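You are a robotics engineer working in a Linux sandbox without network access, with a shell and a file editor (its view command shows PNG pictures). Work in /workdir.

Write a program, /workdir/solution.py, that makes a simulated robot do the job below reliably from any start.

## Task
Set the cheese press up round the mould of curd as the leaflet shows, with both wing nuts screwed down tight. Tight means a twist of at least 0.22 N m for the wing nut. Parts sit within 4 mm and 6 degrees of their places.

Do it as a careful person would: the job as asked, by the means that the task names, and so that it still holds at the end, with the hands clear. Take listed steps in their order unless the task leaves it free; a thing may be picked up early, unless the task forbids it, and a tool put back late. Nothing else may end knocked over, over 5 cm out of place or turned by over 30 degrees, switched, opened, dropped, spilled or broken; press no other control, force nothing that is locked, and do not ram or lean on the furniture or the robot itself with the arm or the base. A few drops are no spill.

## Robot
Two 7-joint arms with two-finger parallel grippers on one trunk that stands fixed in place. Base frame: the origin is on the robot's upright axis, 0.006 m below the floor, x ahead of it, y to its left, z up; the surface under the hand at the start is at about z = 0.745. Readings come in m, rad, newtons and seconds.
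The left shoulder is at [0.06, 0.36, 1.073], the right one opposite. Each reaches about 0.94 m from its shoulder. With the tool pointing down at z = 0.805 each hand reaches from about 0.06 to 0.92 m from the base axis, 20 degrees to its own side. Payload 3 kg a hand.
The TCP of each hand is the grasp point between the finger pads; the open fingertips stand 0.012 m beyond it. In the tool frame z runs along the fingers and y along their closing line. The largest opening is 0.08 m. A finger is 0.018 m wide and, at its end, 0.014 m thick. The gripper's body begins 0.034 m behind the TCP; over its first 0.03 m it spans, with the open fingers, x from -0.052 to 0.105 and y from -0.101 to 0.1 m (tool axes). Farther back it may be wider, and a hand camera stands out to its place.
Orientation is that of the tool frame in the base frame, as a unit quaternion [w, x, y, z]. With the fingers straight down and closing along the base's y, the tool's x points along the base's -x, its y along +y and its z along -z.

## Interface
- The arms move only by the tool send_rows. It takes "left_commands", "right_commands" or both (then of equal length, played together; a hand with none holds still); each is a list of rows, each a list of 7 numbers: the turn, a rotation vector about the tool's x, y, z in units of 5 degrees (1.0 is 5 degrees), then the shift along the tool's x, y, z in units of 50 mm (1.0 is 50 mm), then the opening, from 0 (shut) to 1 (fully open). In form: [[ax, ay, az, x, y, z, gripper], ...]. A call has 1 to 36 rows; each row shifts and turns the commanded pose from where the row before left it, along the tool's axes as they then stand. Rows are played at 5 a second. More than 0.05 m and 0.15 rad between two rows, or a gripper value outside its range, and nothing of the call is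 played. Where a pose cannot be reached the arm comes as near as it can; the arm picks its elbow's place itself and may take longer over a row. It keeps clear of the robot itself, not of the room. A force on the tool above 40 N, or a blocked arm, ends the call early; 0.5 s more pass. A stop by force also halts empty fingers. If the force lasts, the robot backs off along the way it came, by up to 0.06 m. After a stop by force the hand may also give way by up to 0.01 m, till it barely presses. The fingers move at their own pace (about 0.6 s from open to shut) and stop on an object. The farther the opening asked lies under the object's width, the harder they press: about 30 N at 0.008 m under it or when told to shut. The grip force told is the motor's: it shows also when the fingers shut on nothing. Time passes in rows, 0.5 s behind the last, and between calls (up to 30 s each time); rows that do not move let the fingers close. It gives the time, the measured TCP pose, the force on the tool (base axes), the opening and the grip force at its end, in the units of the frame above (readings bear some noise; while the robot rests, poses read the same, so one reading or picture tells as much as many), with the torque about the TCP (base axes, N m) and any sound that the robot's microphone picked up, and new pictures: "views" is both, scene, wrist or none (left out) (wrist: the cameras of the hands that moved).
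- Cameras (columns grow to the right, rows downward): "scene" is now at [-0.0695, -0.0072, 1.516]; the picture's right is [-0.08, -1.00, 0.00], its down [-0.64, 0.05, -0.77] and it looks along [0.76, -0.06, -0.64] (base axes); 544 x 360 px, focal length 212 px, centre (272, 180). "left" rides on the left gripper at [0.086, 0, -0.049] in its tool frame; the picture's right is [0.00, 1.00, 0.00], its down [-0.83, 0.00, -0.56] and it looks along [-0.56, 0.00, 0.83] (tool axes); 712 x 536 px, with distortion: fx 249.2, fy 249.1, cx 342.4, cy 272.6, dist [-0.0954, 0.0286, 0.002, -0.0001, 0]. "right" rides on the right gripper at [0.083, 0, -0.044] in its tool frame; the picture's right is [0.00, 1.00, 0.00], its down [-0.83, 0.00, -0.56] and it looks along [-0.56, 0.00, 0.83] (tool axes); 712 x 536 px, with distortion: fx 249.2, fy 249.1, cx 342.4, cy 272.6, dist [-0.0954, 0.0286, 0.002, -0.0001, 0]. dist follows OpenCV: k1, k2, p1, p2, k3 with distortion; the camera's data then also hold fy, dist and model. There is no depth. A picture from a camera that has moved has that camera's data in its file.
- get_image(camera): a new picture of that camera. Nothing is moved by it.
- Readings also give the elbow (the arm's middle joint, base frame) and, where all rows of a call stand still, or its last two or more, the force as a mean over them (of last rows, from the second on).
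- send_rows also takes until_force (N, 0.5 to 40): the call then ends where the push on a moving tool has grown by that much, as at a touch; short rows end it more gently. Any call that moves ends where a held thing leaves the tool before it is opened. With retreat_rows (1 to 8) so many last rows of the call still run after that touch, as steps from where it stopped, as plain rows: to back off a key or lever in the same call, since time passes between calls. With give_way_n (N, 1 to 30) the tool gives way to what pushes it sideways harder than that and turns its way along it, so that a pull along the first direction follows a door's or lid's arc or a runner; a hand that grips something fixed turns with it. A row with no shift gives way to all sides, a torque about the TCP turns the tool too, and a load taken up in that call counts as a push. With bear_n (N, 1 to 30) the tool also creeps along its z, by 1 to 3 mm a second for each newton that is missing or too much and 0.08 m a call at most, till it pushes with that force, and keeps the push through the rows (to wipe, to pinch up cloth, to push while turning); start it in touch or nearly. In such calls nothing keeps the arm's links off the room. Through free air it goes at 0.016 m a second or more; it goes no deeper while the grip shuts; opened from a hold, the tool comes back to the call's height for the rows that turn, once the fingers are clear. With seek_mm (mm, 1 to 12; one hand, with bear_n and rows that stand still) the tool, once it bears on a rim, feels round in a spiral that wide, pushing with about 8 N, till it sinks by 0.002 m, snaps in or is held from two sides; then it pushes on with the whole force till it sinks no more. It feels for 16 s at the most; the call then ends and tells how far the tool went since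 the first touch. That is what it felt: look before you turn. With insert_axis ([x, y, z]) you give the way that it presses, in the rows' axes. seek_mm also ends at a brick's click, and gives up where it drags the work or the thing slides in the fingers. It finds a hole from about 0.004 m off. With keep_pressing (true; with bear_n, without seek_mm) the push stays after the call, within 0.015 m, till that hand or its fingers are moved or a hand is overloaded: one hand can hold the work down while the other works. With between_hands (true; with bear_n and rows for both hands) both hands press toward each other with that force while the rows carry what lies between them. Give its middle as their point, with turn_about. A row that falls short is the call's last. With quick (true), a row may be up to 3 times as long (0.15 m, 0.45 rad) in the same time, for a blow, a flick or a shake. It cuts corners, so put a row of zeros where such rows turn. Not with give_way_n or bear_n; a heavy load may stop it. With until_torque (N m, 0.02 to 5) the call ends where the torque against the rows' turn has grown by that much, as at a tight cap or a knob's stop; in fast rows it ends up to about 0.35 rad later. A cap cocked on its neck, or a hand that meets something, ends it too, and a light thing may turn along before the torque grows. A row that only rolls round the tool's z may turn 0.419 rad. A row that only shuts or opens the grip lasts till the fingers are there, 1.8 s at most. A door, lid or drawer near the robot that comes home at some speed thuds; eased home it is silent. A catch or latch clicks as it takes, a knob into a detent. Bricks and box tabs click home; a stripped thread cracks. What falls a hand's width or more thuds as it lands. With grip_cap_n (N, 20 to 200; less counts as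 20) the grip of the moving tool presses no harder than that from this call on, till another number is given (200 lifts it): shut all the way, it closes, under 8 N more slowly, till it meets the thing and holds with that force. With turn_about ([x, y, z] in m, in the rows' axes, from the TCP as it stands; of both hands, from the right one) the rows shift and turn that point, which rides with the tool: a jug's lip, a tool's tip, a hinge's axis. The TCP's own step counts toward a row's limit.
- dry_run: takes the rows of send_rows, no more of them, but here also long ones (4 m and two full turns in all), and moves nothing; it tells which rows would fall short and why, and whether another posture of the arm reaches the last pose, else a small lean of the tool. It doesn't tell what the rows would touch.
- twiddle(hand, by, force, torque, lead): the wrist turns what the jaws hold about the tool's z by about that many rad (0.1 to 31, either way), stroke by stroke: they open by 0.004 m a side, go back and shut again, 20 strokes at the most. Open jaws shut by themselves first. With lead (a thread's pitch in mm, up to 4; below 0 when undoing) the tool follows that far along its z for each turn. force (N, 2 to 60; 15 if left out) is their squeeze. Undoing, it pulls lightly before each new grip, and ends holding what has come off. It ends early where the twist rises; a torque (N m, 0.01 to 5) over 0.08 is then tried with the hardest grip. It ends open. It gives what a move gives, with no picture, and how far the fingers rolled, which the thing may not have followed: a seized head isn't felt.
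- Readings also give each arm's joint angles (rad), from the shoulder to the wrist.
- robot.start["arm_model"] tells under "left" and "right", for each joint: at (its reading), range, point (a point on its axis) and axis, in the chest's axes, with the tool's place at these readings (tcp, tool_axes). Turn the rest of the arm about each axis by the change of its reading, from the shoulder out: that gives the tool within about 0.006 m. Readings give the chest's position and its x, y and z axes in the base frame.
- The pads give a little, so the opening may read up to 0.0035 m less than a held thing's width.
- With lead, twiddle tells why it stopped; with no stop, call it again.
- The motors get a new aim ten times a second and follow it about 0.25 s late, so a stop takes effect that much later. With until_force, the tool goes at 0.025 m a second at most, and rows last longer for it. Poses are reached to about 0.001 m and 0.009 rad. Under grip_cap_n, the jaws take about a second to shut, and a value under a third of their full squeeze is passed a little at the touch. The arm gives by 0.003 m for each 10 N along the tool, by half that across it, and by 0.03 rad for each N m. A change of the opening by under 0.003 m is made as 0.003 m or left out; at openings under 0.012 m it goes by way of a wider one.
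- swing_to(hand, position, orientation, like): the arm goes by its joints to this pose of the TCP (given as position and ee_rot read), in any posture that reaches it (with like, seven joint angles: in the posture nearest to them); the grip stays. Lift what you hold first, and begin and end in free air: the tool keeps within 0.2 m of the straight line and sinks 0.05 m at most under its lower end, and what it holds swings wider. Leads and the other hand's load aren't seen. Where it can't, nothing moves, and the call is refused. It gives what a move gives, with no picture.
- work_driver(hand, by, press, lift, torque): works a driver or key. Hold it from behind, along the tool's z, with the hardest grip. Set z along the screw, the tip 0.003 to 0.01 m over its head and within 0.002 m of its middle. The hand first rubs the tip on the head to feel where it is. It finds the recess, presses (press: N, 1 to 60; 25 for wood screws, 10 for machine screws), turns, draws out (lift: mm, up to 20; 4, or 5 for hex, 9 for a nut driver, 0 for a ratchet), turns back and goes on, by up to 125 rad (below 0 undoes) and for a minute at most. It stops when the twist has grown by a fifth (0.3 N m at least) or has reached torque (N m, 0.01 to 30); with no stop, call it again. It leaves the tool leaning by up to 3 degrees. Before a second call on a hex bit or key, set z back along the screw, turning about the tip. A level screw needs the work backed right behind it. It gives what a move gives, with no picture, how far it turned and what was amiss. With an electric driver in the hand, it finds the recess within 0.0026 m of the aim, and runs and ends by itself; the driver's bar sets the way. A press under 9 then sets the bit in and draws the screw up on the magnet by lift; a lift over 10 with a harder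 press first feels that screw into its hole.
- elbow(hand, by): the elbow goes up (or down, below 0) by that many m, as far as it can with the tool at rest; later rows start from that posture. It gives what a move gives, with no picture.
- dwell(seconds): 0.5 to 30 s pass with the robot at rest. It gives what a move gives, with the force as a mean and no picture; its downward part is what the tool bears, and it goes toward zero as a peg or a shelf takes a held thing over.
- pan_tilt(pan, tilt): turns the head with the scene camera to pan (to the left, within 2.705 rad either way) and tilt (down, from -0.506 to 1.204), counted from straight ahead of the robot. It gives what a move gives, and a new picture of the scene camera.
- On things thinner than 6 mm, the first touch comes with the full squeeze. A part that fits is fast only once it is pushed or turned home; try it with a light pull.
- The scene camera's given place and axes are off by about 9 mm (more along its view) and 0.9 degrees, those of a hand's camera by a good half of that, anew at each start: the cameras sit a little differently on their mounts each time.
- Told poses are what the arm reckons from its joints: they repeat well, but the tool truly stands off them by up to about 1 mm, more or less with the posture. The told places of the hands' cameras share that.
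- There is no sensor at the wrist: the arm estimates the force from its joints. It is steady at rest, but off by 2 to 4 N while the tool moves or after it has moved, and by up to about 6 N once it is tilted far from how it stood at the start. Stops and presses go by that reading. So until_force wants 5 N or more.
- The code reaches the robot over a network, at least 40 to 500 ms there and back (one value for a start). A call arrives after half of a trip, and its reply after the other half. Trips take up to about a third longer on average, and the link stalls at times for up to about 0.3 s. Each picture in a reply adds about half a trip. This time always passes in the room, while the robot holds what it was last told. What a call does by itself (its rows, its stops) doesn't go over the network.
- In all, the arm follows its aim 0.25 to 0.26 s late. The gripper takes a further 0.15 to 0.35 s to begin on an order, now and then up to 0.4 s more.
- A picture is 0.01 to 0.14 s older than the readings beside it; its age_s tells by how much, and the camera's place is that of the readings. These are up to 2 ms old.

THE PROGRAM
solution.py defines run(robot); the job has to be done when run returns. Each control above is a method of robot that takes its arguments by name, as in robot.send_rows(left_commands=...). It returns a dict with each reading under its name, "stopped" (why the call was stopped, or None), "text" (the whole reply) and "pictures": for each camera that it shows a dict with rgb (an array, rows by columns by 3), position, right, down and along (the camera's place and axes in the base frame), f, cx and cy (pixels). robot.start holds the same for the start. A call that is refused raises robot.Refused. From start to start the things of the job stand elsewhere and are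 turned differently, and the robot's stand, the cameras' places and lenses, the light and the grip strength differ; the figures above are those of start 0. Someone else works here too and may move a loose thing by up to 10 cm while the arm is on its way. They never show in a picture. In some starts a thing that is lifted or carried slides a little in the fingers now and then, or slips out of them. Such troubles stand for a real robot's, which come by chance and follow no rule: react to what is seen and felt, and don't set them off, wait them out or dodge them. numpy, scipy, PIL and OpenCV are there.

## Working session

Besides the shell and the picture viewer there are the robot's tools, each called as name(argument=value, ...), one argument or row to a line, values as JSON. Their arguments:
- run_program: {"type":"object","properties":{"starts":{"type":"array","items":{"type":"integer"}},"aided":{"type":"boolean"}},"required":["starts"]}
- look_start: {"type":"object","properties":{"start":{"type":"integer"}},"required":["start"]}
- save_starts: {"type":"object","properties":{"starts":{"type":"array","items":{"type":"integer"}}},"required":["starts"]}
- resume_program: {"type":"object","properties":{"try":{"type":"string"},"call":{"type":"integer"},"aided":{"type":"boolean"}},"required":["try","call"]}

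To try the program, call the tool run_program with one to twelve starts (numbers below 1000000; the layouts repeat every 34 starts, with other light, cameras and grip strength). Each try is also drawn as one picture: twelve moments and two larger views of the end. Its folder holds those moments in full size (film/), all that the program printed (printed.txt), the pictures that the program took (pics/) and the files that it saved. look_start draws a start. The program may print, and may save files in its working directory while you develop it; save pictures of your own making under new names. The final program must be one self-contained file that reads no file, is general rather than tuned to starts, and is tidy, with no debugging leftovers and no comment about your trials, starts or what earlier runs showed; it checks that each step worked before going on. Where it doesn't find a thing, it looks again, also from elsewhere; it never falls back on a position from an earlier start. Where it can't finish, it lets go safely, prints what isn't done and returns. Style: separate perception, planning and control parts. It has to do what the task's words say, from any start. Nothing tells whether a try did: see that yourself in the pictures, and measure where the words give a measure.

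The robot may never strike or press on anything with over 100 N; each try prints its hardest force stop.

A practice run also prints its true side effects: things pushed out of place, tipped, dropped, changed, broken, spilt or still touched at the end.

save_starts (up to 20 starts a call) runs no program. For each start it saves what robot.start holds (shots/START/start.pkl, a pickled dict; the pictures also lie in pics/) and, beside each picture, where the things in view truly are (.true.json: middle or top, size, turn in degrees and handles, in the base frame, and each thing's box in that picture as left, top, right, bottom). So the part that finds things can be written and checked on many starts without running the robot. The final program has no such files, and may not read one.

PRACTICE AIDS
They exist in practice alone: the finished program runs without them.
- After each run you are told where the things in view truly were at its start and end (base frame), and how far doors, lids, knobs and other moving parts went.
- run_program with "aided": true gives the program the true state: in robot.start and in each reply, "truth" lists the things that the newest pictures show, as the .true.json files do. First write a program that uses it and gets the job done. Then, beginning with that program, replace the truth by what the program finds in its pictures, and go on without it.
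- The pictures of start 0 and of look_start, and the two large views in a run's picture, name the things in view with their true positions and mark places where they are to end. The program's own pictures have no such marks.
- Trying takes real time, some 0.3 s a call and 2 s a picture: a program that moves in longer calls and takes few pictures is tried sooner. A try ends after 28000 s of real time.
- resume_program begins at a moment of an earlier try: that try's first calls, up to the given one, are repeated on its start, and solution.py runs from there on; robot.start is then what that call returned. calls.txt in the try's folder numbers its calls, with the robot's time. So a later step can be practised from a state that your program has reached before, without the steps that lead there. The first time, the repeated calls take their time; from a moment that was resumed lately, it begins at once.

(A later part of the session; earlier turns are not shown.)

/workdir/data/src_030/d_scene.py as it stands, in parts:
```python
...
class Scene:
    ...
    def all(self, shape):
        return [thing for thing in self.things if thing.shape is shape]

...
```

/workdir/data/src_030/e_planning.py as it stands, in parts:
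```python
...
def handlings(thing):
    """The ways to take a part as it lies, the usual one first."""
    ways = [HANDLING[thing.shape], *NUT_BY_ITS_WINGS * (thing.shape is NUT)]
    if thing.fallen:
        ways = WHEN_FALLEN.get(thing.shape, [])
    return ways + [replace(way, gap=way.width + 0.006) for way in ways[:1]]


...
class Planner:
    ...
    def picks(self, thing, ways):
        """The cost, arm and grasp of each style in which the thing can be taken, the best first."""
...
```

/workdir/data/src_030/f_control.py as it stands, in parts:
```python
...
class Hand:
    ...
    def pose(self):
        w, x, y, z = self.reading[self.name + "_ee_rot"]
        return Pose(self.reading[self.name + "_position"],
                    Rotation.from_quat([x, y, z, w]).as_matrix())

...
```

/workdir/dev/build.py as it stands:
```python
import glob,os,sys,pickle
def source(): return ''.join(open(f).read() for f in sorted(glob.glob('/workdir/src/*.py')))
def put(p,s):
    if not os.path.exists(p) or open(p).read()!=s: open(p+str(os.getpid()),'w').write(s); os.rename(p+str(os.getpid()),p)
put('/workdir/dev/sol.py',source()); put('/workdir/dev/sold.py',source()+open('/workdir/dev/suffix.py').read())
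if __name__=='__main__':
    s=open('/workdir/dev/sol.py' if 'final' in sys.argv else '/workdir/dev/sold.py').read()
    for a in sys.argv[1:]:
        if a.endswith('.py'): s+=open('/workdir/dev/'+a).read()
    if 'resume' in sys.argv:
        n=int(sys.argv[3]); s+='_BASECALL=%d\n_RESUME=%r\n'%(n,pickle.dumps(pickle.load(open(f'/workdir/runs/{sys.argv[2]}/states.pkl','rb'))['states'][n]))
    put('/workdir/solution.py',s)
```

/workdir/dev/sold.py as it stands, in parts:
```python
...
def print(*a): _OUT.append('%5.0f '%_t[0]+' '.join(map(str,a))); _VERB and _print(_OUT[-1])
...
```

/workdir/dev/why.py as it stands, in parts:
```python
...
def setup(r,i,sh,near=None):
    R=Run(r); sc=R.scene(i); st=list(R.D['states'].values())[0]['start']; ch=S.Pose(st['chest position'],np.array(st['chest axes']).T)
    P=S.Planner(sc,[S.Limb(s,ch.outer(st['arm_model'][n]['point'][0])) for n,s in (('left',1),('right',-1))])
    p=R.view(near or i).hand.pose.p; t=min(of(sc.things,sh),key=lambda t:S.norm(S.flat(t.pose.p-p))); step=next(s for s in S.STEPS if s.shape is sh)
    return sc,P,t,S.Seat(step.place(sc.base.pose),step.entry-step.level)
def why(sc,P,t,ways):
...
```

run_program(
  starts=[384,391,428,430,432,433,434,435,436,437,438,439],
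  aided=true,
)

```text
start 384: the program ran to its end; ended at 1143 s after 414 calls; force stops 0; side effects: none; picture: runs/031_start384/film.png
truly, at the start (base frame, m): cheese press base middle [0.713, 0.066, 0.872], turned -79.0 degrees; whey tray middle [0.597, 0.29, 0.761], turned -96.0 degrees; cheese mould middle [0.753, 0.287, 0.789], turned -81.0 degrees; follower disc middle [0.773, 0.421, 0.765], turned -64.0 degrees; pusher block middle [0.673, 0.473, 0.779], turned -51.0 degrees; pressure bar middle [0.876, 0.051, 0.758], turned -85.0 degrees; gauge pin middle [0.797, -0.291, 0.798], turned -84.0 degrees; press spring middle [0.782, -0.152, 0.777], turned -84.0 degrees; press spring middle [0.79, -0.222, 0.777], turned -84.0 degrees; top bar middle [0.892, -0.232, 0.757], turned -92.0 degrees; steel washer middle [0.713, -0.16, 0.768], turned -84.0 degrees; steel washer middle [0.72, -0.229, 0.768], turned -84.0 degrees; wing nut middle [0.648, -0.167, 0.768], turned -84.0 degrees; wing nut middle [0.655, -0.236, 0.768], turned -84.0 degrees; fittings board middle [0.724, -0.224, 0.766], turned -84.0 degrees
truly, at the end (base frame, m): cheese press base middle [0.713, 0.066, 0.872], turned -79.0 degrees; whey tray middle [0.713, 0.066, 0.792], turned -144.0 degrees; cheese mould middle [0.713, 0.067, 0.824], turned -87.0 degrees; follower disc middle [0.714, 0.067, 0.85], turned -54.0 degrees; pusher block middle [0.824, 0.228, 0.769], turned -60.0 degrees; pressure bar middle [0.876, 0.051, 0.758], turned -85.0 degrees; gauge pin middle [0.797, -0.291, 0.798], turned -84.0 degrees; press spring middle [0.782, -0.152, 0.777], turned -84.0 degrees; press spring middle [0.79, -0.222, 0.777], turned -84.0 degrees; top bar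 middle [0.892, -0.232, 0.757], turned -92.0 degrees; steel washer middle [0.713, -0.16, 0.768], turned -84.0 degrees; steel washer middle [0.72, -0.229, 0.768], turned -84.0 degrees; wing nut middle [0.648, -0.167, 0.768], turned -84.0 degrees; wing nut middle [0.655, -0.236, 0.768], turned -84.0 degrees; fittings board middle [0.724, -0.224, 0.766], turned -84.0 degrees

start 391: the program ran to its end; ended at 1408 s after 593 calls; force stops 0; side effects: none; picture: runs/031_start391/film.png
truly, at the start (base frame, m): cheese press base middle [0.673, -0.056, 0.863], turned -104.0 degrees; whey tray middle [0.647, 0.163, 0.752], turned -92.0 degrees; cheese mould middle [0.793, 0.132, 0.78], turned -90.0 degrees; follower disc middle [0.805, 0.298, 0.756], turned -86.0 degrees; pusher block middle [0.703, 0.273, 0.77], turned -97.0 degrees; pressure bar middle [0.832, -0.09, 0.749], turned -105.0 degrees; gauge pin middle [0.715, -0.445, 0.789], turned -91.0 degrees; press spring middle [0.718, -0.305, 0.768], turned -91.0 degrees; press spring middle [0.717, -0.375, 0.768], turned -91.0 degrees; top bar middle [0.813, -0.332, 0.748], turned -94.0 degrees; steel washer middle [0.648, -0.304, 0.759], turned -91.0 degrees; steel washer middle [0.647, -0.374, 0.759], turned -91.0 degrees; wing nut middle [0.584, -0.302, 0.759], turned -91.0 degrees; wing nut middle [0.582, -0.372, 0.759], turned -91.0 degrees; fittings board middle [0.652, -0.369, 0.757], turned -91.0 degrees
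truly, at the end (base frame, m): cheese press base middle [0.674, -0.06, 0.863], turned -104.0 degrees; whey tray middle [0.673, -0.06, 0.783], turned -104.0 degrees; cheese mould middle [0.673, -0.06, 0.815], turned -44.0 degrees; follower disc middle [0.673, -0.06, 0.84], turned -129.0 degrees; pusher block middle [0.672, -0.06, 0.864], turned -94.0 degrees; pressure bar middle [0.674, -0.06, 0.903], turned -104.0 degrees; gauge pin middle [0.674, -0.06, 0.953], turned -60.0 degrees; press spring middle [0.652, -0.145, 0.932], turned -75.0 degrees; press spring middle [0.695, 0.025, 0.932], turned -60.0 degrees; top bar middle [0.674, -0.06, 0.96], turned -104.0 degrees; steel washer middle [0.653, -0.145, 0.969], turned -88.0 degrees; steel washer middle [0.695, 0.025, 0.97], turned -15.0 degrees; wing nut middle [0.653, -0.145, 0.981], turned 66.0 degrees; wing nut middle [0.695, 0.026, 0.982], turned -104.0 degrees; fittings board middle [0.652, -0.369, 0.757], turned -91.0 degrees

start 428: the program ran to its end; ended at 1750 s after 644 calls; force stops 0; side effects: none; picture: runs/031_start428/film.png
truly, at the start (base frame, m): cheese press base middle [0.668, -0.075, 0.869], turned -92.0 degrees; whey tray middle [0.641, 0.144, 0.758], turned -98.0 degrees; cheese mould middle [0.817, 0.123, 0.786], turned -121.0 degrees; follower disc middle [0.731, 0.272, 0.762], turned -77.0 degrees; pusher block middle [0.606, 0.271, 0.776], turned -98.0 degrees; pressure bar middle [0.832, -0.083, 0.755], turned -98.0 degrees; gauge pin middle [0.643, -0.485, 0.795], turned -99.0 degrees; press spring middle [0.666, -0.347, 0.774], turned -99.0 degrees; press spring middle [0.655, -0.416, 0.774], turned -99.0 degrees; top bar middle [0.778, -0.421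, 0.754], turned -85.0 degrees; steel washer middle [0.597, -0.335, 0.765], turned -99.0 degrees; steel washer middle [0.586, -0.404, 0.765], turned -99.0 degrees; wing nut middle [0.533, -0.325, 0.765], turned -99.0 degrees; wing nut middle [0.521, -0.394, 0.765], turned -99.0 degrees; fittings board middle [0.591, -0.4, 0.763], turned -99.0 degrees
truly, at the end (base frame, m): cheese press base middle [0.667, -0.076, 0.869], turned -92.0 degrees; whey tray middle [0.667, -0.075, 0.789], turned -114.0 degrees; cheese mould middle [0.666, -0.075, 0.82], turned -65.0 degrees; follower disc middle [0.665, -0.075, 0.846], turned -95.0 degrees; pusher block middle [0.665, -0.075, 0.87], turned -85.0 degrees; pressure bar middle [0.668, -0.075, 0.909], turned 88.0 degrees; gauge pin middle [0.667, -0.076, 0.959], turned -56.0 degrees; press spring middle [0.664, -0.163, 0.937], turned -76.0 degrees; press spring middle [0.671, 0.013, 0.938], turned -61.0 degrees; top bar middle [0.667, -0.075, 0.966], turned -92.0 degrees; steel washer middle [0.663, -0.164, 0.975], turned -77.0 degrees; steel washer middle [0.671, 0.012, 0.975], turned -18.0 degrees; wing nut middle [0.663, -0.164, 0.987], turned 1.0 degrees; wing nut middle [0.671, 0.012, 0.988], turned -92.0 degrees; fittings board middle [0.591, -0.4, 0.763], turned -99.0 degrees

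start 430: the program ran to its end; ended at 1670 s after 673 calls; force stops 0; side effects: none; picture: runs/031_start430/film.png
truly, at the start (base frame, m): cheese press base middle [0.684, -0.114, 0.856], turned -108.0 degrees; whey tray middle [0.662, 0.16, 0.745], turned -96.0 degrees; cheese mould middle [0.884, 0.126, 0.773], turned -101.0 degrees; follower disc middle [0.778, 0.275, 0.749], turned -86.0 degrees; pusher block middle [0.672, 0.307, 0.763], turned -79.0 degrees; pressure bar middle [0.853, -0.088, 0.742], turned -109.0 degrees; gauge pin middle [0.726, -0.472, 0.782], turned -89.0 degrees; press spring middle [0.725, -0.332, 0.761], turned -89.0 degrees; press spring middle [0.726, -0.402, 0.761], turned -89.0 degrees; top bar middle [0.826, -0.394, 0.741], turned -99.0 degrees; steel washer middle [0.655, -0.333, 0.753], turned -89.0 degrees; steel washer middle [0.656, -0.403, 0.753], turned -89.0 degrees; wing nut middle [0.59, -0.333, 0.752], turned -89.0 degrees; wing nut middle [0.591, -0.403, 0.752], turned -89.0 degrees; fittings board middle [0.661, -0.398, 0.75], turned -89.0 degrees
truly, at the end (base frame, m): cheese press base middle [0.684, -0.116, 0.856], turned -110.0 degrees; whey tray middle [0.683, -0.116, 0.776], turned -111.0 degrees; cheese mould middle [0.682, -0.116, 0.808], turned -92.0 degrees; follower disc middle [0.683, -0.115, 0.834], turned -107.0 degrees; pusher block middle [0.683, -0.115, 0.858], turned -99.0 degrees; pressure bar middle [0.685, -0.115, 0.897], turned 70.0 degrees; gauge pin middle [0.685, -0.116, 0.947], turned -49.0 degrees; press spring middle [0.656, -0.198, 0.925], turned 26.0 degrees; press spring middle [0.715, -0.034, 0.926], turned -64.0 degrees; top bar middle [0.685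, -0.116, 0.953], turned -110.0 degrees; steel washer middle [0.654, -0.199, 0.963], turned -80.0 degrees; steel washer middle [0.714, -0.033, 0.963], turned -16.0 degrees; wing nut middle [0.654, -0.199, 0.975], turned 144.0 degrees; wing nut middle [0.714, -0.033, 0.976], turned -145.0 degrees; fittings board middle [0.661, -0.398, 0.75], turned -89.0 degrees

start 432: the program ran to its end; ended at 1426 s after 571 calls; force stops 0; side effects: none; picture: runs/031_start432/film.png
truly, at the start (base frame, m): cheese press base middle [0.682, -0.074, 0.855], turned -93.0 degrees; whey tray middle [0.709, 0.193, 0.744], turned -92.0 degrees; cheese mould middle [0.864, 0.189, 0.772], turned -100.0 degrees; follower disc middle [0.832, 0.341, 0.748], turned -90.0 degrees; pusher block middle [0.605, 0.203, 0.762], turned -83.0 degrees; pressure bar middle [0.843, -0.026, 0.741], turned -86.0 degrees; gauge pin middle [0.739, -0.424, 0.781], turned -78.0 degrees; press spring middle [0.709, -0.288, 0.76], turned -78.0 degrees; press spring middle [0.724, -0.356, 0.76], turned -78.0 degrees; top bar middle [0.821, -0.291, 0.74], turned -89.0 degrees; steel washer middle [0.641, -0.302, 0.751], turned -78.0 degrees; steel washer middle [0.656, -0.371, 0.751], turned -78.0 degrees; wing nut middle [0.577, -0.316, 0.751], turned -78.0 degrees; wing nut middle [0.592, -0.385, 0.751], turned -78.0 degrees; fittings board middle [0.659, -0.365, 0.749], turned -78.0 degrees
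truly, at the end (base frame, m): cheese press base middle [0.681, -0.074, 0.855], turned -95.0 degrees; whey tray middle [0.68, -0.074, 0.775], turned 158.0 degrees; cheese mould middle [0.679, -0.073, 0.807], turned -90.0 degrees; follower disc middle [0.679, -0.072, 0.832], turned -110.0 degrees; pusher block middle [0.679, -0.072, 0.856], turned -73.0 degrees; pressure bar middle [0.681, -0.074, 0.895], turned -95.0 degrees; gauge pin middle [0.68, -0.074, 0.945], turned -52.0 degrees; press spring middle [0.675, -0.162, 0.923], turned -81.0 degrees; press spring middle [0.689, 0.014, 0.924], turned -66.0 degrees; top bar middle [0.681, -0.075, 0.952], turned -95.0 degrees; steel washer middle [0.674, -0.162, 0.961], turned -53.0 degrees; steel washer middle [0.688, 0.013, 0.962], turned -22.0 degrees; wing nut middle [0.673, -0.162, 0.973], turned -3.0 degrees; wing nut middle [0.688, 0.013, 0.974], turned -117.0 degrees; fittings board middle [0.659, -0.365, 0.749], turned -78.0 degrees

start 433: the program ran to its end; ended at 1687 s after 609 calls; force stops 0; side effects: none; picture: runs/031_start433/film.png
truly, at the start (base frame, m): cheese press base middle [0.7, -0.056, 0.86], turned -106.0 degrees; whey tray middle [0.73, 0.174, 0.749], turned -100.0 degrees; cheese mould middle [0.92, 0.142, 0.777], turned -125.0 degrees; follower disc middle [0.806, 0.32, 0.753], turned -97.0 degrees; pusher block middle [0.696, 0.337, 0.767], turned -56.0 degrees; pressure bar middle [0.872, -0.043, 0.746], turned -110.0 degrees; gauge pin middle [0.758, -0.474, 0.786], turned -98.0 degrees; press spring middle [0.778, -0.335, 0.765], turned -98.0 degrees; press spring middle [0.768, -0.404, 0.765], turned -98.0 degrees; top bar middle [0.862,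 -0.388, 0.745], turned -99.0 degrees; steel washer middle [0.708, -0.325, 0.756], turned -98.0 degrees; steel washer middle [0.698, -0.395, 0.756], turned -98.0 degrees; wing nut middle [0.644, -0.316, 0.756], turned -98.0 degrees; wing nut middle [0.634, -0.386, 0.756], turned -98.0 degrees
truly, at the end (base frame, m): cheese press base middle [0.702, -0.062, 0.86], turned -110.0 degrees; whey tray middle [0.701, -0.062, 0.78], turned -150.0 degrees; cheese mould middle [0.701, -0.061, 0.812], turned -131.0 degrees; follower disc middle [0.701, -0.062, 0.837], turned -133.0 degrees; pusher block middle [0.701, -0.063, 0.861], turned -77.0 degrees; pressure bar middle [0.702, -0.063, 0.9], turned -111.0 degrees; gauge pin middle [0.703, -0.062, 0.95], turned -57.0 degrees; press spring middle [0.671, -0.146, 0.929], turned -88.0 degrees; press spring middle [0.734, 0.019, 0.929], turned -73.0 degrees; top bar middle [0.702, -0.063, 0.957], turned 70.0 degrees; steel washer middle [0.671, -0.145, 0.966], turned -104.0 degrees; steel washer middle [0.733, 0.02, 0.967], turned -110.0 degrees; wing nut middle [0.671, -0.145, 0.978], turned 34.0 degrees; wing nut middle [0.733, 0.02, 0.979], turned -100.0 degrees; fittings board middle [0.704, -0.39, 0.754], turned -98.0 degrees

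start 434: the program ran to its end; ended at 1385 s after 581 calls; force stops 0; side effects: none; picture: runs/031_start434/film.png
truly, at the start (base frame, m): cheese press base middle [0.682, 0.041, 0.868], turned -73.0 degrees; whey tray middle [0.617, 0.261, 0.757], turned -77.0 degrees; cheese mould middle [0.794, 0.248, 0.785], turned -81.0 degrees; follower disc middle [0.791, 0.37, 0.761], turned -64.0 degrees; pusher block middle [0.608, 0.395, 0.775], turned -70.0 degrees; pressure bar middle [0.874, 0.063, 0.754], turned -79.0 degrees; gauge pin middle [0.798, -0.282, 0.794], turned -74.0 degrees; press spring middle [0.76, -0.147, 0.773], turned -74.0 degrees; press spring middle [0.779, -0.215, 0.773], turned -74.0 degrees; top bar middle [0.898, -0.276, 0.753], turned -84.0 degrees; steel washer middle [0.692, -0.166, 0.764], turned -74.0 degrees; steel washer middle [0.711, -0.234, 0.764], turned -74.0 degrees; wing nut middle [0.63, -0.184, 0.764], turned -74.0 degrees; wing nut middle [0.649, -0.251, 0.764], turned -74.0 degrees; fittings board middle [0.715, -0.228, 0.762], turned -74.0 degrees
truly, at the end (base frame, m): cheese press base middle [0.683, 0.042, 0.868], turned -73.0 degrees; whey tray middle [0.682, 0.042, 0.788], turned -91.0 degrees; cheese mould middle [0.682, 0.042, 0.819], turned 11.0 degrees; follower disc middle [0.682, 0.042, 0.845], turned -61.0 degrees; pusher block middle [0.683, 0.041, 0.869], turned -55.0 degrees; pressure bar middle [0.683, 0.041, 0.908], turned -73.0 degrees; gauge pin middle [0.682, 0.041, 0.958], turned -41.0 degrees; press spring middle [0.707, -0.043, 0.936], turned -72.0 degrees; press spring middle [0.657, 0.127, 0.937], turned -58.0 degrees; top bar middle [0.683, 0.041, 0.965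], turned -73.0 degrees; steel washer middle [0.709, -0.042, 0.974], turned -58.0 degrees; steel washer middle [0.657, 0.126, 0.974], turned 3.0 degrees; wing nut middle [0.708, -0.043, 0.986], turned 27.0 degrees; wing nut middle [0.657, 0.126, 0.987], turned -88.0 degrees; fittings board middle [0.715, -0.228, 0.762], turned -74.0 degrees

start 435: the program ran to its end; ended at 2038 s after 817 calls; force stops 0; side effects: none; picture: runs/031_start435/film.png
truly, at the start (base frame, m): cheese press base middle [0.695, 0.097, 0.855], turned -73.0 degrees; whey tray middle [0.726, 0.323, 0.744], turned -73.0 degrees; cheese mould middle [0.878, 0.301, 0.772], turned -84.0 degrees; follower disc middle [0.806, 0.488, 0.748], turned -109.0 degrees; pusher block middle [0.653, 0.5, 0.762], turned -99.0 degrees; pressure bar middle [0.849, 0.069, 0.741], turned -86.0 degrees; gauge pin middle [0.777, -0.29, 0.781], turned -91.0 degrees; press spring middle [0.78, -0.15, 0.76], turned -91.0 degrees; press spring middle [0.779, -0.22, 0.76], turned -91.0 degrees; top bar middle [0.879, -0.172, 0.74], turned -88.0 degrees; steel washer middle [0.71, -0.148, 0.751], turned -91.0 degrees; steel washer middle [0.709, -0.218, 0.751], turned -91.0 degrees; wing nut middle [0.645, -0.146, 0.751], turned -91.0 degrees; wing nut middle [0.644, -0.216, 0.751], turned -91.0 degrees; fittings board middle [0.714, -0.213, 0.749], turned -91.0 degrees
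truly, at the end (base frame, m): cheese press base middle [0.697, 0.103, 0.855], turned -75.0 degrees; whey tray middle [0.697, 0.103, 0.775], turned -90.0 degrees; cheese mould middle [0.697, 0.104, 0.807], turned -97.0 degrees; follower disc middle [0.696, 0.105, 0.832], turned -124.0 degrees; pusher block middle [0.696, 0.104, 0.856], turned -100.0 degrees; pressure bar middle [0.697, 0.103, 0.895], turned -76.0 degrees; gauge pin middle [0.698, 0.102, 0.945], turned -47.0 degrees; press spring middle [0.676, 0.189, 0.924], turned -75.0 degrees; press spring middle [0.718, 0.017, 0.924], turned -134.0 degrees; top bar middle [0.698, 0.102, 0.952], turned -75.0 degrees; steel washer middle [0.72, 0.018, 0.961], turned -61.0 degrees; steel washer middle [0.675, 0.188, 0.962], turned 15.0 degrees; wing nut middle [0.72, 0.017, 0.974], turned 153.0 degrees; wing nut middle [0.675, 0.188, 0.974], turned -125.0 degrees; fittings board middle [0.714, -0.213, 0.749], turned -91.0 degrees

start 436: the program ran to its end; ended at 1494 s after 583 calls; force stops 0; side effects: none; picture: runs/031_start436/film.png
truly, at the start (base frame, m): cheese press base middle [0.701, -0.025, 0.859], turned -86.0 degrees; whey tray middle [0.681, 0.192, 0.748], turned -94.0 degrees; cheese mould middle [0.83, 0.196, 0.776], turned -76.0 degrees; follower disc middle [0.89, 0.323, 0.752], turned -97.0 degrees; pusher block middle [0.796, 0.294, 0.766], turned -101.0 degrees; pressure bar middle [0.829, -0.079, 0.745], turned -95.0 degrees; gauge pin middle [0.772, -0.387, 0.785], turned -75.0 degrees; press spring middle [0.735, -0.252, 0.764], turned -75.0 degrees; press spring middle [0.753, -0.319, 0.764], turned -75.0 degrees; top bar middle [0.855, -0.333,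 0.744], turned -93.0 degrees; steel washer middle [0.668, -0.27, 0.755], turned -75.0 degrees; steel washer middle [0.686, -0.337, 0.755], turned -75.0 degrees; wing nut middle [0.605, -0.287, 0.755], turned -75.0 degrees; wing nut middle [0.623, -0.354, 0.755], turned -75.0 degrees; fittings board middle [0.689, -0.331, 0.753], turned -75.0 degrees
truly, at the end (base frame, m): cheese press base middle [0.701, -0.024, 0.859], turned -86.0 degrees; whey tray middle [0.701, -0.025, 0.778], turned -122.0 degrees; cheese mould middle [0.701, -0.024, 0.81], turned -27.0 degrees; follower disc middle [0.7, -0.024, 0.836], turned -138.0 degrees; pusher block middle [0.699, -0.024, 0.86], turned -97.0 degrees; pressure bar middle [0.701, -0.024, 0.899], turned 94.0 degrees; gauge pin middle [0.7, -0.023, 0.949], turned -40.0 degrees; press spring middle [0.707, -0.111, 0.928], turned -71.0 degrees; press spring middle [0.694, 0.064, 0.927], turned -71.0 degrees; top bar middle [0.701, -0.024, 0.955], turned 94.0 degrees; steel washer middle [0.708, -0.112, 0.965], turned -57.0 degrees; steel washer middle [0.694, 0.064, 0.964], turned -11.0 degrees; wing nut middle [0.708, -0.112, 0.978], turned -84.0 degrees; wing nut middle [0.695, 0.063, 0.977], turned 8.0 degrees; fittings board middle [0.689, -0.331, 0.753], turned -75.0 degrees

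start 437: the program ran to its end; ended at 1576 s after 579 calls; force stops 0; side effects: none; picture: runs/031_start437/film.png
truly, at the start (base frame, m): cheese press base middle [0.69, 0.108, 0.855], turned -84.0 degrees; whey tray middle [0.625, 0.316, 0.744], turned -84.0 degrees; cheese mould middle [0.832, 0.33, 0.772], turned -122.0 degrees; follower disc middle [0.745, 0.467, 0.748], turned -81.0 degrees; pusher block middle [0.602, 0.476, 0.762], turned -90.0 degrees; pressure bar middle [0.841, 0.101, 0.741], turned -73.0 degrees; gauge pin middle [0.791, -0.318, 0.781], turned -100.0 degrees; press spring middle [0.815, -0.18, 0.76], turned -100.0 degrees; press spring middle [0.803, -0.249, 0.76], turned -100.0 degrees; top bar middle [0.916, -0.177, 0.74], turned -86.0 degrees; steel washer middle [0.746, -0.168, 0.752], turned -100.0 degrees; steel washer middle [0.734, -0.237, 0.752], turned -100.0 degrees; wing nut middle [0.682, -0.157, 0.751], turned -100.0 degrees; wing nut middle [0.67, -0.226, 0.751], turned -100.0 degrees; fittings board middle [0.74, -0.233, 0.749], turned -100.0 degrees
truly, at the end (base frame, m): cheese press base middle [0.694, 0.107, 0.855], turned -86.0 degrees; whey tray middle [0.693, 0.108, 0.775], turned -140.0 degrees; cheese mould middle [0.694, 0.108, 0.807], turned 134.0 degrees; follower disc middle [0.693, 0.109, 0.832], turned -107.0 degrees; pusher block middle [0.693, 0.109, 0.856], turned -100.0 degrees; pressure bar middle [0.693, 0.108, 0.895], turned -86.0 degrees; gauge pin middle [0.694, 0.109, 0.945], turned -66.0 degrees; press spring middle [0.699, 0.02, 0.924], turned -81.0 degrees; press spring middle [0.686, 0.196, 0.924], turned -41.0 degrees; top bar middle [0.693, 0.108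, 0.952], turned -86.0 degrees; steel washer middle [0.7, 0.02, 0.962], turned -81.0 degrees; steel washer middle [0.687, 0.196, 0.962], turned -140.0 degrees; wing nut middle [0.7, 0.02, 0.974], turned -159.0 degrees; wing nut middle [0.687, 0.195, 0.974], turned 114.0 degrees; fittings board middle [0.74, -0.233, 0.749], turned -100.0 degrees

start 438: the program ran to its end; ended at 1579 s after 606 calls; force stops 0; side effects: none; picture: runs/031_start438/film.png
truly, at the start (base frame, m): cheese press base middle [0.673, -0.039, 0.853], turned -99.0 degrees; whey tray middle [0.69, 0.191, 0.743], turned -99.0 degrees; cheese mould middle [0.869, 0.122, 0.771], turned -94.0 degrees; follower disc middle [0.873, 0.282, 0.746], turned -100.0 degrees; pusher block middle [0.764, 0.345, 0.76], turned -132.0 degrees; pressure bar middle [0.832, -0.077, 0.739], turned -100.0 degrees; gauge pin middle [0.732, -0.407, 0.779], turned -73.0 degrees; press spring middle [0.69, -0.273, 0.758], turned -73.0 degrees; press spring middle [0.711, -0.34, 0.758], turned -73.0 degrees; top bar middle [0.854, -0.344, 0.738], turned -82.0 degrees; steel washer middle [0.623, -0.294, 0.75], turned -73.0 degrees; steel washer middle [0.644, -0.361, 0.75], turned -73.0 degrees; wing nut middle [0.561, -0.313, 0.749], turned -73.0 degrees; wing nut middle [0.582, -0.38, 0.749], turned -73.0 degrees; fittings board middle [0.647, -0.354, 0.747], turned -73.0 degrees
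truly, at the end (base frame, m): cheese press base middle [0.671, -0.04, 0.853], turned -101.0 degrees; whey tray middle [0.671, -0.039, 0.773], turned -138.0 degrees; cheese mould middle [0.671, -0.039, 0.805], turned -61.0 degrees; follower disc middle [0.671, -0.039, 0.831], turned -171.0 degrees; pusher block middle [0.671, -0.039, 0.855], turned -143.0 degrees; pressure bar middle [0.672, -0.04, 0.894], turned 79.0 degrees; gauge pin middle [0.672, -0.04, 0.944], turned -39.0 degrees; press spring middle [0.655, -0.125, 0.922], turned -70.0 degrees; press spring middle [0.689, 0.048, 0.923], turned -69.0 degrees; top bar middle [0.671, -0.04, 0.95], turned -101.0 degrees; steel washer middle [0.655, -0.126, 0.96], turned -54.0 degrees; steel washer middle [0.689, 0.046, 0.96], turned -9.0 degrees; wing nut middle [0.654, -0.126, 0.972], turned 32.0 degrees; wing nut middle [0.688, 0.046, 0.973], turned -125.0 degrees; fittings board middle [0.647, -0.354, 0.747], turned -73.0 degrees

start 439: the program ran to its end; ended at 1849 s after 713 calls; force stops 0; side effects: none; picture: runs/031_start439/film.png
truly, at the start (base frame, m): cheese press base middle [0.72, 0.011, 0.859], turned -93.0 degrees; whey tray middle [0.595, 0.24, 0.748], turned -95.0 degrees; cheese mould middle [0.768, 0.265, 0.776], turned -94.0 degrees; follower disc middle [0.786, 0.43, 0.752], turned -75.0 degrees; pusher block middle [0.69, 0.379, 0.766], turned -60.0 degrees; pressure bar middle [0.838, 0.042, 0.745], turned -88.0 degrees; gauge pin middle [0.76, -0.321, 0.785], turned -72.0 degrees; press spring middle [0.717, -0.188, 0.764], turned -72.0 degrees; press spring middle [0.739, -0.255, 0.764], turned -72.0 degrees; top bar middle [0.833, -0.288,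 0.744], turned -87.0 degrees; steel washer middle [0.65, -0.21, 0.756], turned -72.0 degrees; steel washer middle [0.672, -0.277, 0.756], turned -72.0 degrees; wing nut middle [0.589, -0.23, 0.755], turned -72.0 degrees; wing nut middle [0.61, -0.297, 0.755], turned -72.0 degrees; fittings board middle [0.675, -0.27, 0.753], turned -72.0 degrees
truly, at the end (base frame, m): cheese press base middle [0.727, 0.006, 0.859], turned -97.0 degrees; whey tray middle [0.727, 0.007, 0.779], turned -98.0 degrees; cheese mould middle [0.727, 0.007, 0.811], turned -114.0 degrees; follower disc middle [0.727, 0.007, 0.836], turned -127.0 degrees; pusher block middle [0.728, 0.008, 0.86], turned -67.0 degrees; pressure bar middle [0.727, 0.006, 0.899], turned -97.0 degrees; gauge pin middle [0.728, 0.006, 0.949], turned -51.0 degrees; press spring middle [0.718, -0.081, 0.928], turned -65.0 degrees; press spring middle [0.737, 0.093, 0.929], turned 24.0 degrees; top bar middle [0.727, 0.005, 0.956], turned 83.0 degrees; steel washer middle [0.716, -0.082, 0.965], turned -49.0 degrees; steel washer middle [0.737, 0.093, 0.966], turned -7.0 degrees; wing nut middle [0.717, -0.081, 0.978], turned -1.0 degrees; wing nut middle [0.737, 0.093, 0.979], turned -105.0 degrees; fittings board middle [0.675, -0.27, 0.753], turned -72.0 degrees
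```

```bash
cd /workdir/dev; ./sb 031; cat lg; cat tl
```

```text
## 031_start384: 224 pusher block has turned in fingers. 313 pusher block is out of reach. 408 pusher block is out of reach. 512 pusher block is out of reach. 606 pusher block is out of reach. 704 pusher block is out of reach. 817 pusher block is out of reach. 912 pusher block is out of reach. 1021 pusher block is out of reach. 1115 Giving up: pusher block is out of reach. 
## 031_start391: 91 whey tray notthere. 1402 DONE 
## 031_start428: 584 top bar has left fingers. 1743 DONE 
## 031_start430: 107 whey tray has left fingers. 294 follower disc has left fingers. 1663 DONE 
## 031_start432: 1420 DONE 
## 031_start433: 1680 DONE 
## 031_start434: 1379 DONE 
## 031_start435: 123 cheese mould notthere. 454 press spring has left fingers. 609 press spring has left fingers. 720 fingers met something above press spring. 2032 DONE 
## 031_start436: 1486 DONE 
## 031_start437: 1569 DONE 
## 031_start438: 1571 DONE 
## 031_start439: 537 wing nut has left fingers. 652 wing nut notthere. 823 wing nut has left fingers. 1843 DONE 
#!/bin/bash
d=$(ls -d /workdir/runs/*$1 | tail -1); shift
sed 's/TRUEERR/T/;s/yaw -\?0.0 tilt 0//;s/ tilt 0//;s/(0.0 0.0 0.0) -\?0.0°/=/' $d/log.txt | awk -v a=${1:-0} -v b=${2:-99999} '$1>=a && $1<=b || $1!~/^[0-9]+$/' | cut -c1-${W:-190}
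#!/bin/bash
# tightening in short
for r in "$@"; do echo "## $r"; W=400 ./lg $r | sed -n '/== tighten/,/== install/p' | sed 's/np.float64(\([0-9.]*\))/\1/g' | awk '
/screw_down/{printf "\n%s %s:",$1,$NF; next}
/measure wing/{match($0,/\[[0-9]+\]/); n=substr($0,RSTART+1,RLENGTH-2); match($0,/ev [0-9.]+/); printf " %s:%s",n,substr($0,RSTART+3,RLENGTH-3); next}
/  screw /{s=$0; gsub(/[^0-9. -]/,"",s); split(s,a," "); printf " | S%s at %s (%s/%s)",a[2],a[3],a[7],a[10]; next}
/twiddle/{match($0,/rolled: [0-9.]+/); printf " r%.1f%s",substr($0,RSTART+8,RLENGTH-8)/6.283,($0~/stopped/?"!":""); next}
/squeeze/{printf " Q%s",$NF; next}
/Looking/{printf " {LOOK}"}' ; echo; done
```

```bash
cd /workdir/dev; ./lg 031_start384 180 420
```

```text
  185   hold [30] (-0.0 -0.0 0.0) -0.0° ag 0.66>0.66  T (0.7 0.8 0.3) 
  187   hold [31] = ag 0.69>0.69  T (0.2 1.1 1.5) 
  187   measure cheese mould [30, 31] (-0.3 0.2 0.2) 0.0° ev 0.89  T (0.7 0.8 0.2) 
  190   homed (0.3 -0.0 -0.2) [-0.02 -0.14 -0.1 ]
  192   hold [32] (0.0 0.0 -0.0) 0.0° ag 0.63>0.63  T (0.4 1.3 0.6) 
  192   entered True (-0.3 -0.0 -9.5) lean 0.1
  194   lowered True (-0.1 -0.1 0.6)
  197   measure follower disc [33] (0.9 0.2 0.0) 0.0° ev 0.92  T (0.5 0.9 0.2) 
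  197 == install pusher block 0 call 113
  197  take L (0.0, 0.0) 0.045 0>0 lean 0 cost 0.2 twist -30
  206   measure pusher block [34] (-0.0 0.4 0.0) 0.0° ev 1.10  T (-0.1 1.2 -0.1) 
  208   measure pusher block [35] (0.1 -0.2 0.0) 0.0° ev 1.03  T (0.1 0.9 -0.1) 
  213   homed (-0.3 -0.3 -0.3) [ 0.22 -0.06 -0.02]
  214   shut 0.04 27.8
  214   hold [36] (-0.5 -0.0 -0.0) -0.0° ag 0.71>0.73  T (0.1 1.1 0.1) 
  224   hold [37] = ag 0.16>0.16  T (0.6 2.0 21.0) yaw 0.0 tilt 2
  224 Looking again: the pusher block has turned in the fingers.
  228    # send_rows ['heard: thud', 'stopped in row 5 (left hand): the held thing left the tool; the commanded pose is now the measured one']
  268   relocate pusher block [38, 47] True (-33.7 1.0 -139.0) 157° tilt 90  T~ (1.5 0.3 -0.4) yaw -60.0 tilt 90/90
  313   relocate pusher block [38, 50] True (-0.5 0.1 0.3) -180° tilt 89  T~ (1.0 0.4 0.2) yaw -60.0 tilt 89/90
  313 == install pusher block 0 call 166
  313 Looking again: the pusher block is out of reach.
  380   relocate pusher block [51, 60] True (0.7 0.1 -1.0) -0° tilt 88  T~ (1.7 0.5 -0.5) yaw -60.0 tilt 88/90
  408   relocate pusher block [51, 63] True (-0.9 -0.2 0.7) -0° tilt 90  T~ (0.8 0.3 -0.4) yaw -60.0 tilt 90/90
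  408 == install pusher block 0 call 196
  408 Looking again: the pusher block is out of reach.
```

View /workdir/runs/031_start384/film.png

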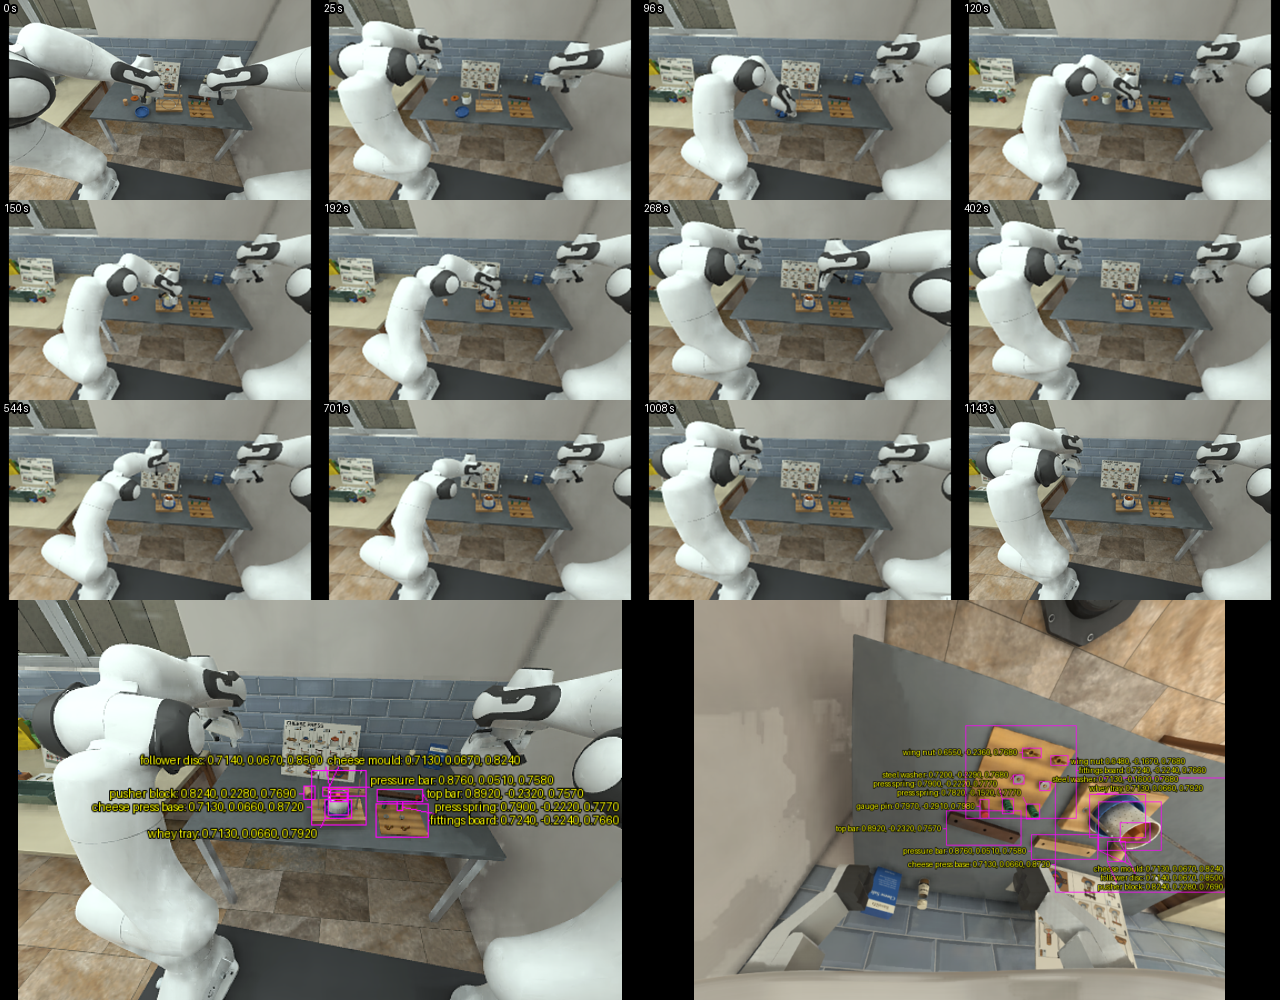

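```bash
cd /workdir/dev; cat slides.py; python slides.py 2>&1 | tail -60; cat why.py; cat tscene.py
```

```text
import pickle,glob,sys,numpy as np
from scipy.spatial.transform import Rotation as Ro
np.set_printoptions(precision=1,suppress=True)
for d in sorted(glob.glob('/workdir/runs/*'))[int(sys.argv[1]):]:
    try: L=pickle.load(open(d+'/log.pkl','rb')); D=pickle.load(open(d+'/states.pkl','rb'))['views']
    except Exception: continue
    I=[r for n,k,r in L if n=='get_image']; last=None
    for i,(v,r) in enumerate(zip(D,I)):
        if not v['load']: last=None; continue
        c=[t for t in r.get('truth',[]) if t['name']==v['load'][0]]
        if not c: continue
        p,R=v['tool']; t=min(c,key=lambda t:np.linalg.norm(t['centre']-p)); q=(np.array(t['centre'])-p)@R*1000
        if last is None:
            c0=[t for t in I[i-1].get('truth',[]) if t['name']==v['load'][0]]
            p0,R0=D[i-1]['tool']
            if c0: t0=min(c0,key=lambda t:np.linalg.norm(t['centre']-p0)); last=((np.array(t0['centre'])-p0)@R0*1000,t0['tilt'])
        if last is not None and (np.linalg.norm(q-last[0])>1.8 or abs(t['tilt']-last[1])>2): print(d[-10:],i,v['load'][0],q-last[0],last[1],t['tilt'],'down',-R[2])
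        last=q,t['tilt']
Traceback (most recent call last):
  File "/workdir/dev/slides.py", line 4, in <module>
    for d in sorted(glob.glob('/workdir/runs/*'))[int(sys.argv[1]):]:
                                                      ~~~~~~~~^^^
IndexError: list index out of range
from rv import *
def setup(r,i,sh,near=None):
    R=Run(r); sc=R.scene(i); st=list(R.D['states'].values())[0]['start']; ch=S.Pose(st['chest position'],np.array(st['chest axes']).T)
    P=S.Planner(sc,[S.Limb(s,ch.outer(st['arm_model'][n]['point'][0])) for n,s in (('left',1),('right',-1))])
    p=R.view(near or i).hand.pose.p; t=min(of(sc.things,sh),key=lambda t:S.norm(S.flat(t.pose.p-p))); step=next(s for s in S.STEPS if s.shape is sh)
    return sc,P,t,S.Seat(step.place(sc.base.pose),step.entry-step.level)
def why(sc,P,t,ways):
    o=[]
    for l,s in [x for h in ways for x in P.styles(h)]:
        for f in S.facings(t):
            g=S.replace(s,facing=f); p=g.on(t); st=max(l.strain(p),l.strain(p+.05*S.Z)); oth=sc.others(t)
            b=min((S.clearance(l.body(p),[x],sc.table),x.shape.name) for x in oth); fi=min((S.clearance(S.carried(p,S.finger_beads(g.rules.gap)),[x]),x.shape.name) for x in oth)
            o.append((min(b[0]-.002,fi[0]-.001)-.01*(st>=100),'RL'[l.side>0],g.lean,g.rules.level,g.rules.roll,'tw %.0f roll %.0f st %.0f'%(S.twist_of(p),l.roll(p),st),round(1000*b[0]),b[1],round(1000*fi[0]),fi[1]))
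    for x in sorted(o,reverse=True)[:6]: print(x[1:])
import build, sol as S, numpy as np, tools_truth as tt, time, sys, cv2, pickle
np.set_printoptions(precision=3,suppress=True,linewidth=200)
SH={s.name:s for s in vars(S).values() if isinstance(s,S.Shape)}; SH['cheese press base']=S.BASE
L=[S.Limb(1,np.array([.06,.36,1.073])),S.Limb(-1,np.array([.06,-.36,1.073]))]
def scene(n,upto=0):
    T={}
    for t in tt.truth(n):
        if t['name'] in SH and t['name']!='leaflet': T[t['name'],round(t['centre'][0],2),round(t['centre'][1],2)]=S.Thing(SH[t['name']],S.standing([*t['centre'][:2],t['foot_top_z'][0]],t['yaw']))
    s=S.Scene(.74)
    for t in T.values(): s.add(t)
    far=max(t.skin[:,0].max() for t in s.things if abs(t.pose.p[1]-s.base.pose.p[1])<.33)
    D=pickle.load(open('/workdir/dev/leaflets.pkl','rb'))
    s.add(S.Thing(S.LEAFLET,S.standing([*D[n]['centre'][:2],s.table],D[n]['yaw']) if n in D else S.standing([far+.03+.096,s.base.pose.p[1],s.table],-90)))
    s.stake_out()
    for st in S.STEPS[:upto]:
        c=s.loose(st.shape)
        if c: c[0].pose=st.place(s.base.pose)
    return s,S.Planner(s,L)
```

```bash
cd /workdir/dev; python slides.py 0 2>&1 | cut -c1-100 | tail -70; python - <<'E'
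from why import *
sc,P,t,seat=setup('031_start384',52,S.PUSHER)
print(t.pose.p,t.pose.R[:,2],t.middle, sc.all(S.LEAFLET)[0].pose.p)
why(sc,P,t,S.handlings(t))
print([(round(c,1),l.side,g.lean,g.rules.level,g.rules.roll) for c,l,g in P.picks(t,S.handlings(t))])
E
```

```text
25_start27 54 pressure bar [ 0.4  0.3 -4.1] 0 5 down [0. 0. 1.]
25_start27 55 pressure bar [-0.4  0.2 -0.6] 5 0 down [-0. -0.  1.]
25_start27 92 steel washer [ 0.9 -1.4  1.3] 0 0 down [-0.  0.  1.]
25_start27 154 gauge pin [ 0.3 -0.5  2.4] 1 0 down [0.3 0.  1. ]
25_start28 161 top bar [-0.4 -0.3 -1.2] 0 4 down [0. 0. 1.]
25_start28 166 steel washer [0.  1.2 5.8] 0 0 down [ 0. -0.  1.]
25_start28 168 steel washer [-0.1  0.5  0.1] 0 8 down [-0.1  0.   1. ]
25_start28 170 steel washer [-0.6  0.3  0.7] 8 2 down [-0. -0.  1.]
25_start29 30 follower disc [0.1 0.4 3. ] 0 0 down [-0.  0.  1.]
25_start29 53 pusher block [-0.6  0.4 -0.1] 90 180 down [-0.9  0.   0.4]
25_start29 143 pusher block [ 0.2 -0.9  0.2] 90 180 down [-0.9  0.   0.5]
25_start29 231 pusher block [-0.3 -0.3 -0.1] 90 1 down [-0.9  0.   0.4]
25_start29 273 top bar [ 0.9 -0.7  1.2] 0 4 down [0.2 0.  1. ]
25_start30 48 pressure bar [-4.7 -1.2  7. ] 0 5 down [-0.5  0.   0.9]
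25_start30 100 wing nut [0.2 0.3 1.1] 0 8 down [ 0.1 -0.   1. ]
026_start1 23 cheese mould [ 0.6 -1.8  0.3] 0 0 down [-0. -0.  1.]
026_start1 53 pressure bar [ 0.2 -0.4 -3.3] 2 5 down [ 0.1 -0.   1. ]
026_start1 54 pressure bar [ 0.   0.7 -4.2] 5 5 down [-0. -0.  1.]
026_start1 55 pressure bar [-0.2 -0.6 -0.9] 5 1 down [-0.1 -0.   1. ]
026_start1 83 top bar [-0.1 -0.8 -2.5] 0 5 down [0. 0. 1.]
26_start12 66 pressure bar [ 1.2 -1.4  0.1] 0 0 down [-0. -0.  1.]
026_start2 30 follower disc [-0.8  0.8  1.4] 0 0 down [ 0. -0.  1.]
26_start23 152 steel washer [-0.3  0.3 -0.4] 0 6 down [-0. -0.  1.]
26_start23 196 gauge pin [-1.5 -0.2 -1.2] 1 1 down [0. 0. 1.]
26_start32 16 whey tray [0.8 0.4 1.6] 0 0 down [0. 0. 1.]
26_start32 23 cheese mould [-1.3 -0.4  1.9] 0 0 down [ 0. -0.  1.]
26_start32 24 cheese mould [ 1.1 -0.   4.8] 0 1 down [0. 0. 1.]
26_start32 158 gauge pin [-1.2 -0.5 -0.7] 87 1 down [0.7 0.  0.7]
26_start33 23 cheese mould [-1.6 -1.  -0.3] 0 0 down [ 0. -0.  1.]
26_start33 57 pusher block [-1.1 -0.2 -0.2] 90 1 down [-0.9  0.   0.4]
26_start33 72 pressure bar [0.8 0.5 4.3] 0 4 down [-0. -0.  1.]
26_start33 75 pressure bar [-0.5 -0.3 -0.3] 4 0 down [0.1 0.  1. ]
26_start33 102 top bar [-1.2 -0.4 -3.2] 0 4 down [0.2 0.  1. ]
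026_start6 52 pressure bar [-0.  -0.4  3.6] 0 5 down [-0. -0.  1.]
026_start7 52 pressure bar [ 0.2  0.7 -3.4] 0 5 down [ 0. -0.  1.]
026_start7 120 top bar [0.3 0.6 4.5] 0 4 down [0. 0. 1.]
026_start7 121 top bar [ 0.  -0.  -0.5] 4 0 down [0.1 0.  1. ]
026_start7 127 steel washer [ 1.2 -1.5 -0.8] 0 0 down [ 0. -0.  1.]
026_start7 140 wing nut [-0.7  0.1  3.8] 0 0 down [0. 0. 1.]
026_start8 65 pressure bar [-0.2 -0.2 -3.6] 0 5 down [0. 0. 1.]
026_start8 91 top bar [0.1 0.8 0.3] 0 5 down [ 0. -0.  1.]
026_start8 93 top bar [-0.1  0.   0.4] 5 0 down [-0.1  0.   1. ]
026_start8 94 top bar [ 0.1 -0.3 -1.5] 0 5 down [-0.1  0.   1. ]
026_start9 23 cheese mould [ 0.6 -0.3  2.5] 0 0 down [ 0. -0.  1.]
026_start9 97 steel washer [0.8 0.2 3.2] 0 0 down [0. 0. 1.]
1_start384 24 cheese mould [1.6 0.2 1.4] 0 0 down [-0. -0.  1.]
1_start384 37 pusher block [-0.2 -1.  19.4] 0 2 down [-0.  0.  1.]
1_start391 30 whey tray [ 0.7 -0.   4.6] 0 1 down [-0.  0.  1.]
1_start391 58 pressure bar [-0.7  0.5  2. ] 0 1 down [-0.6 -0.   0.8]
1_start391 95 steel washer [1.1 0.  2.8] 0 0 down [ 0. -0.  1.]
1_start391 110 wing nut [ 1.1 -1.6  0.4] 0 0 down [ 0. -0.  1.]
1_start391 117 wing nut [ 0.5 -1.7  0.9] 0 0 down [ 0. -0.  1.]
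1_start428 69 press spring [-1.4  1.1 -0.7] 1 1 down [-0. -0.  1.]
1_start428 90 top bar [ 0.3 -0.1  4.2] 0 4 down [-0.  0.  1.]
1_start428 94 top bar [ 0.3 -0.2  0.7] 3 0 down [0.1 0.  1. ]
1_start428 113 wing nut [-0.1 -0.4  3.2] 0 0 down [-0.  0.  1.]
1_start430 79 pressure bar [-0.5  0.6  3.7] 0 2 down [-0.6  0.   0.8]
1_start430 99 press spring [-1.1  0.6  1.6] 1 0 down [-0.3 -0.   1. ]
1_start432 37 pusher block [1.8 0.6 0.2] 0 0 down [0. 0. 1.]
1_start433 37 pusher block [ 1.2  1.6 -0.2] 0 0 down [ 0. -0.  1.]
1_start433 38 pusher block [-1.3 -2.3 -0.1] 0 0 down [ 0. -0.  1.]
1_start433 87 steel washer [-1.4 -0.2 -0.7] 0 4 down [-0. -0.  1.]
1_start435 38 cheese mould [ 1.5 -0.4  4.1] 0 0 down [-0. -0.  1.]
1_start435 65 pressure bar [-0.1 -0.6  2.1] 0 2 down [ 0. -0.  1.]
1_start435 130 press spring [0.6 0.2 0.5] 90 168 down [-0.8  0.   0.5]
1_start437 49 pressure bar [1.2 0.5 4.1] 0 3 down [-0.  0.  1.]
1_start437 51 pressure bar [ 1.  -0.  -0.5] 3 0 down [ 0. -0.  1.]
1_start438 54 pressure bar [-0.7 -0.9  1.6] 0 0 down [0. 0. 1.]
1_start438 57 pressure bar [-0.2 -0.2 -2.4] 0 4 down [ 0. -0.  1.]
1_start439 80 steel washer [-0.5  0.2  1.7] 0 0 down [-0.3  0.   1. ]
[0.8  0.21 0.77] [0.86 0.5  0.01] [0.82 0.23 0.77] [1.07 0.21 0.75]
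('L', -54, 0.045, 0, 'tw 30 roll 78 st 106', 30, 'cheese mould', 30, 'cheese mould')
('L', -54, 0.045, 0, 'tw 30 roll 78 st 106', 30, 'cheese mould', 30, 'cheese mould')
('L', -60, 0.045, 0, 'tw 30 roll 78 st 105', 30, 'cheese mould', 30, 'cheese mould')
('L', -60, 0.045, 0, 'tw 30 roll 78 st 105', 30, 'cheese mould', 30, 'cheese mould')
('L', -66, 0.045, 0, 'tw 30 roll 79 st 104', 28, 'press base', 30, 'cheese mould')
('L', -66, 0.045, 0, 'tw 30 roll 79 st 104', 28, 'press base', 30, 'cheese mould')
[]
```

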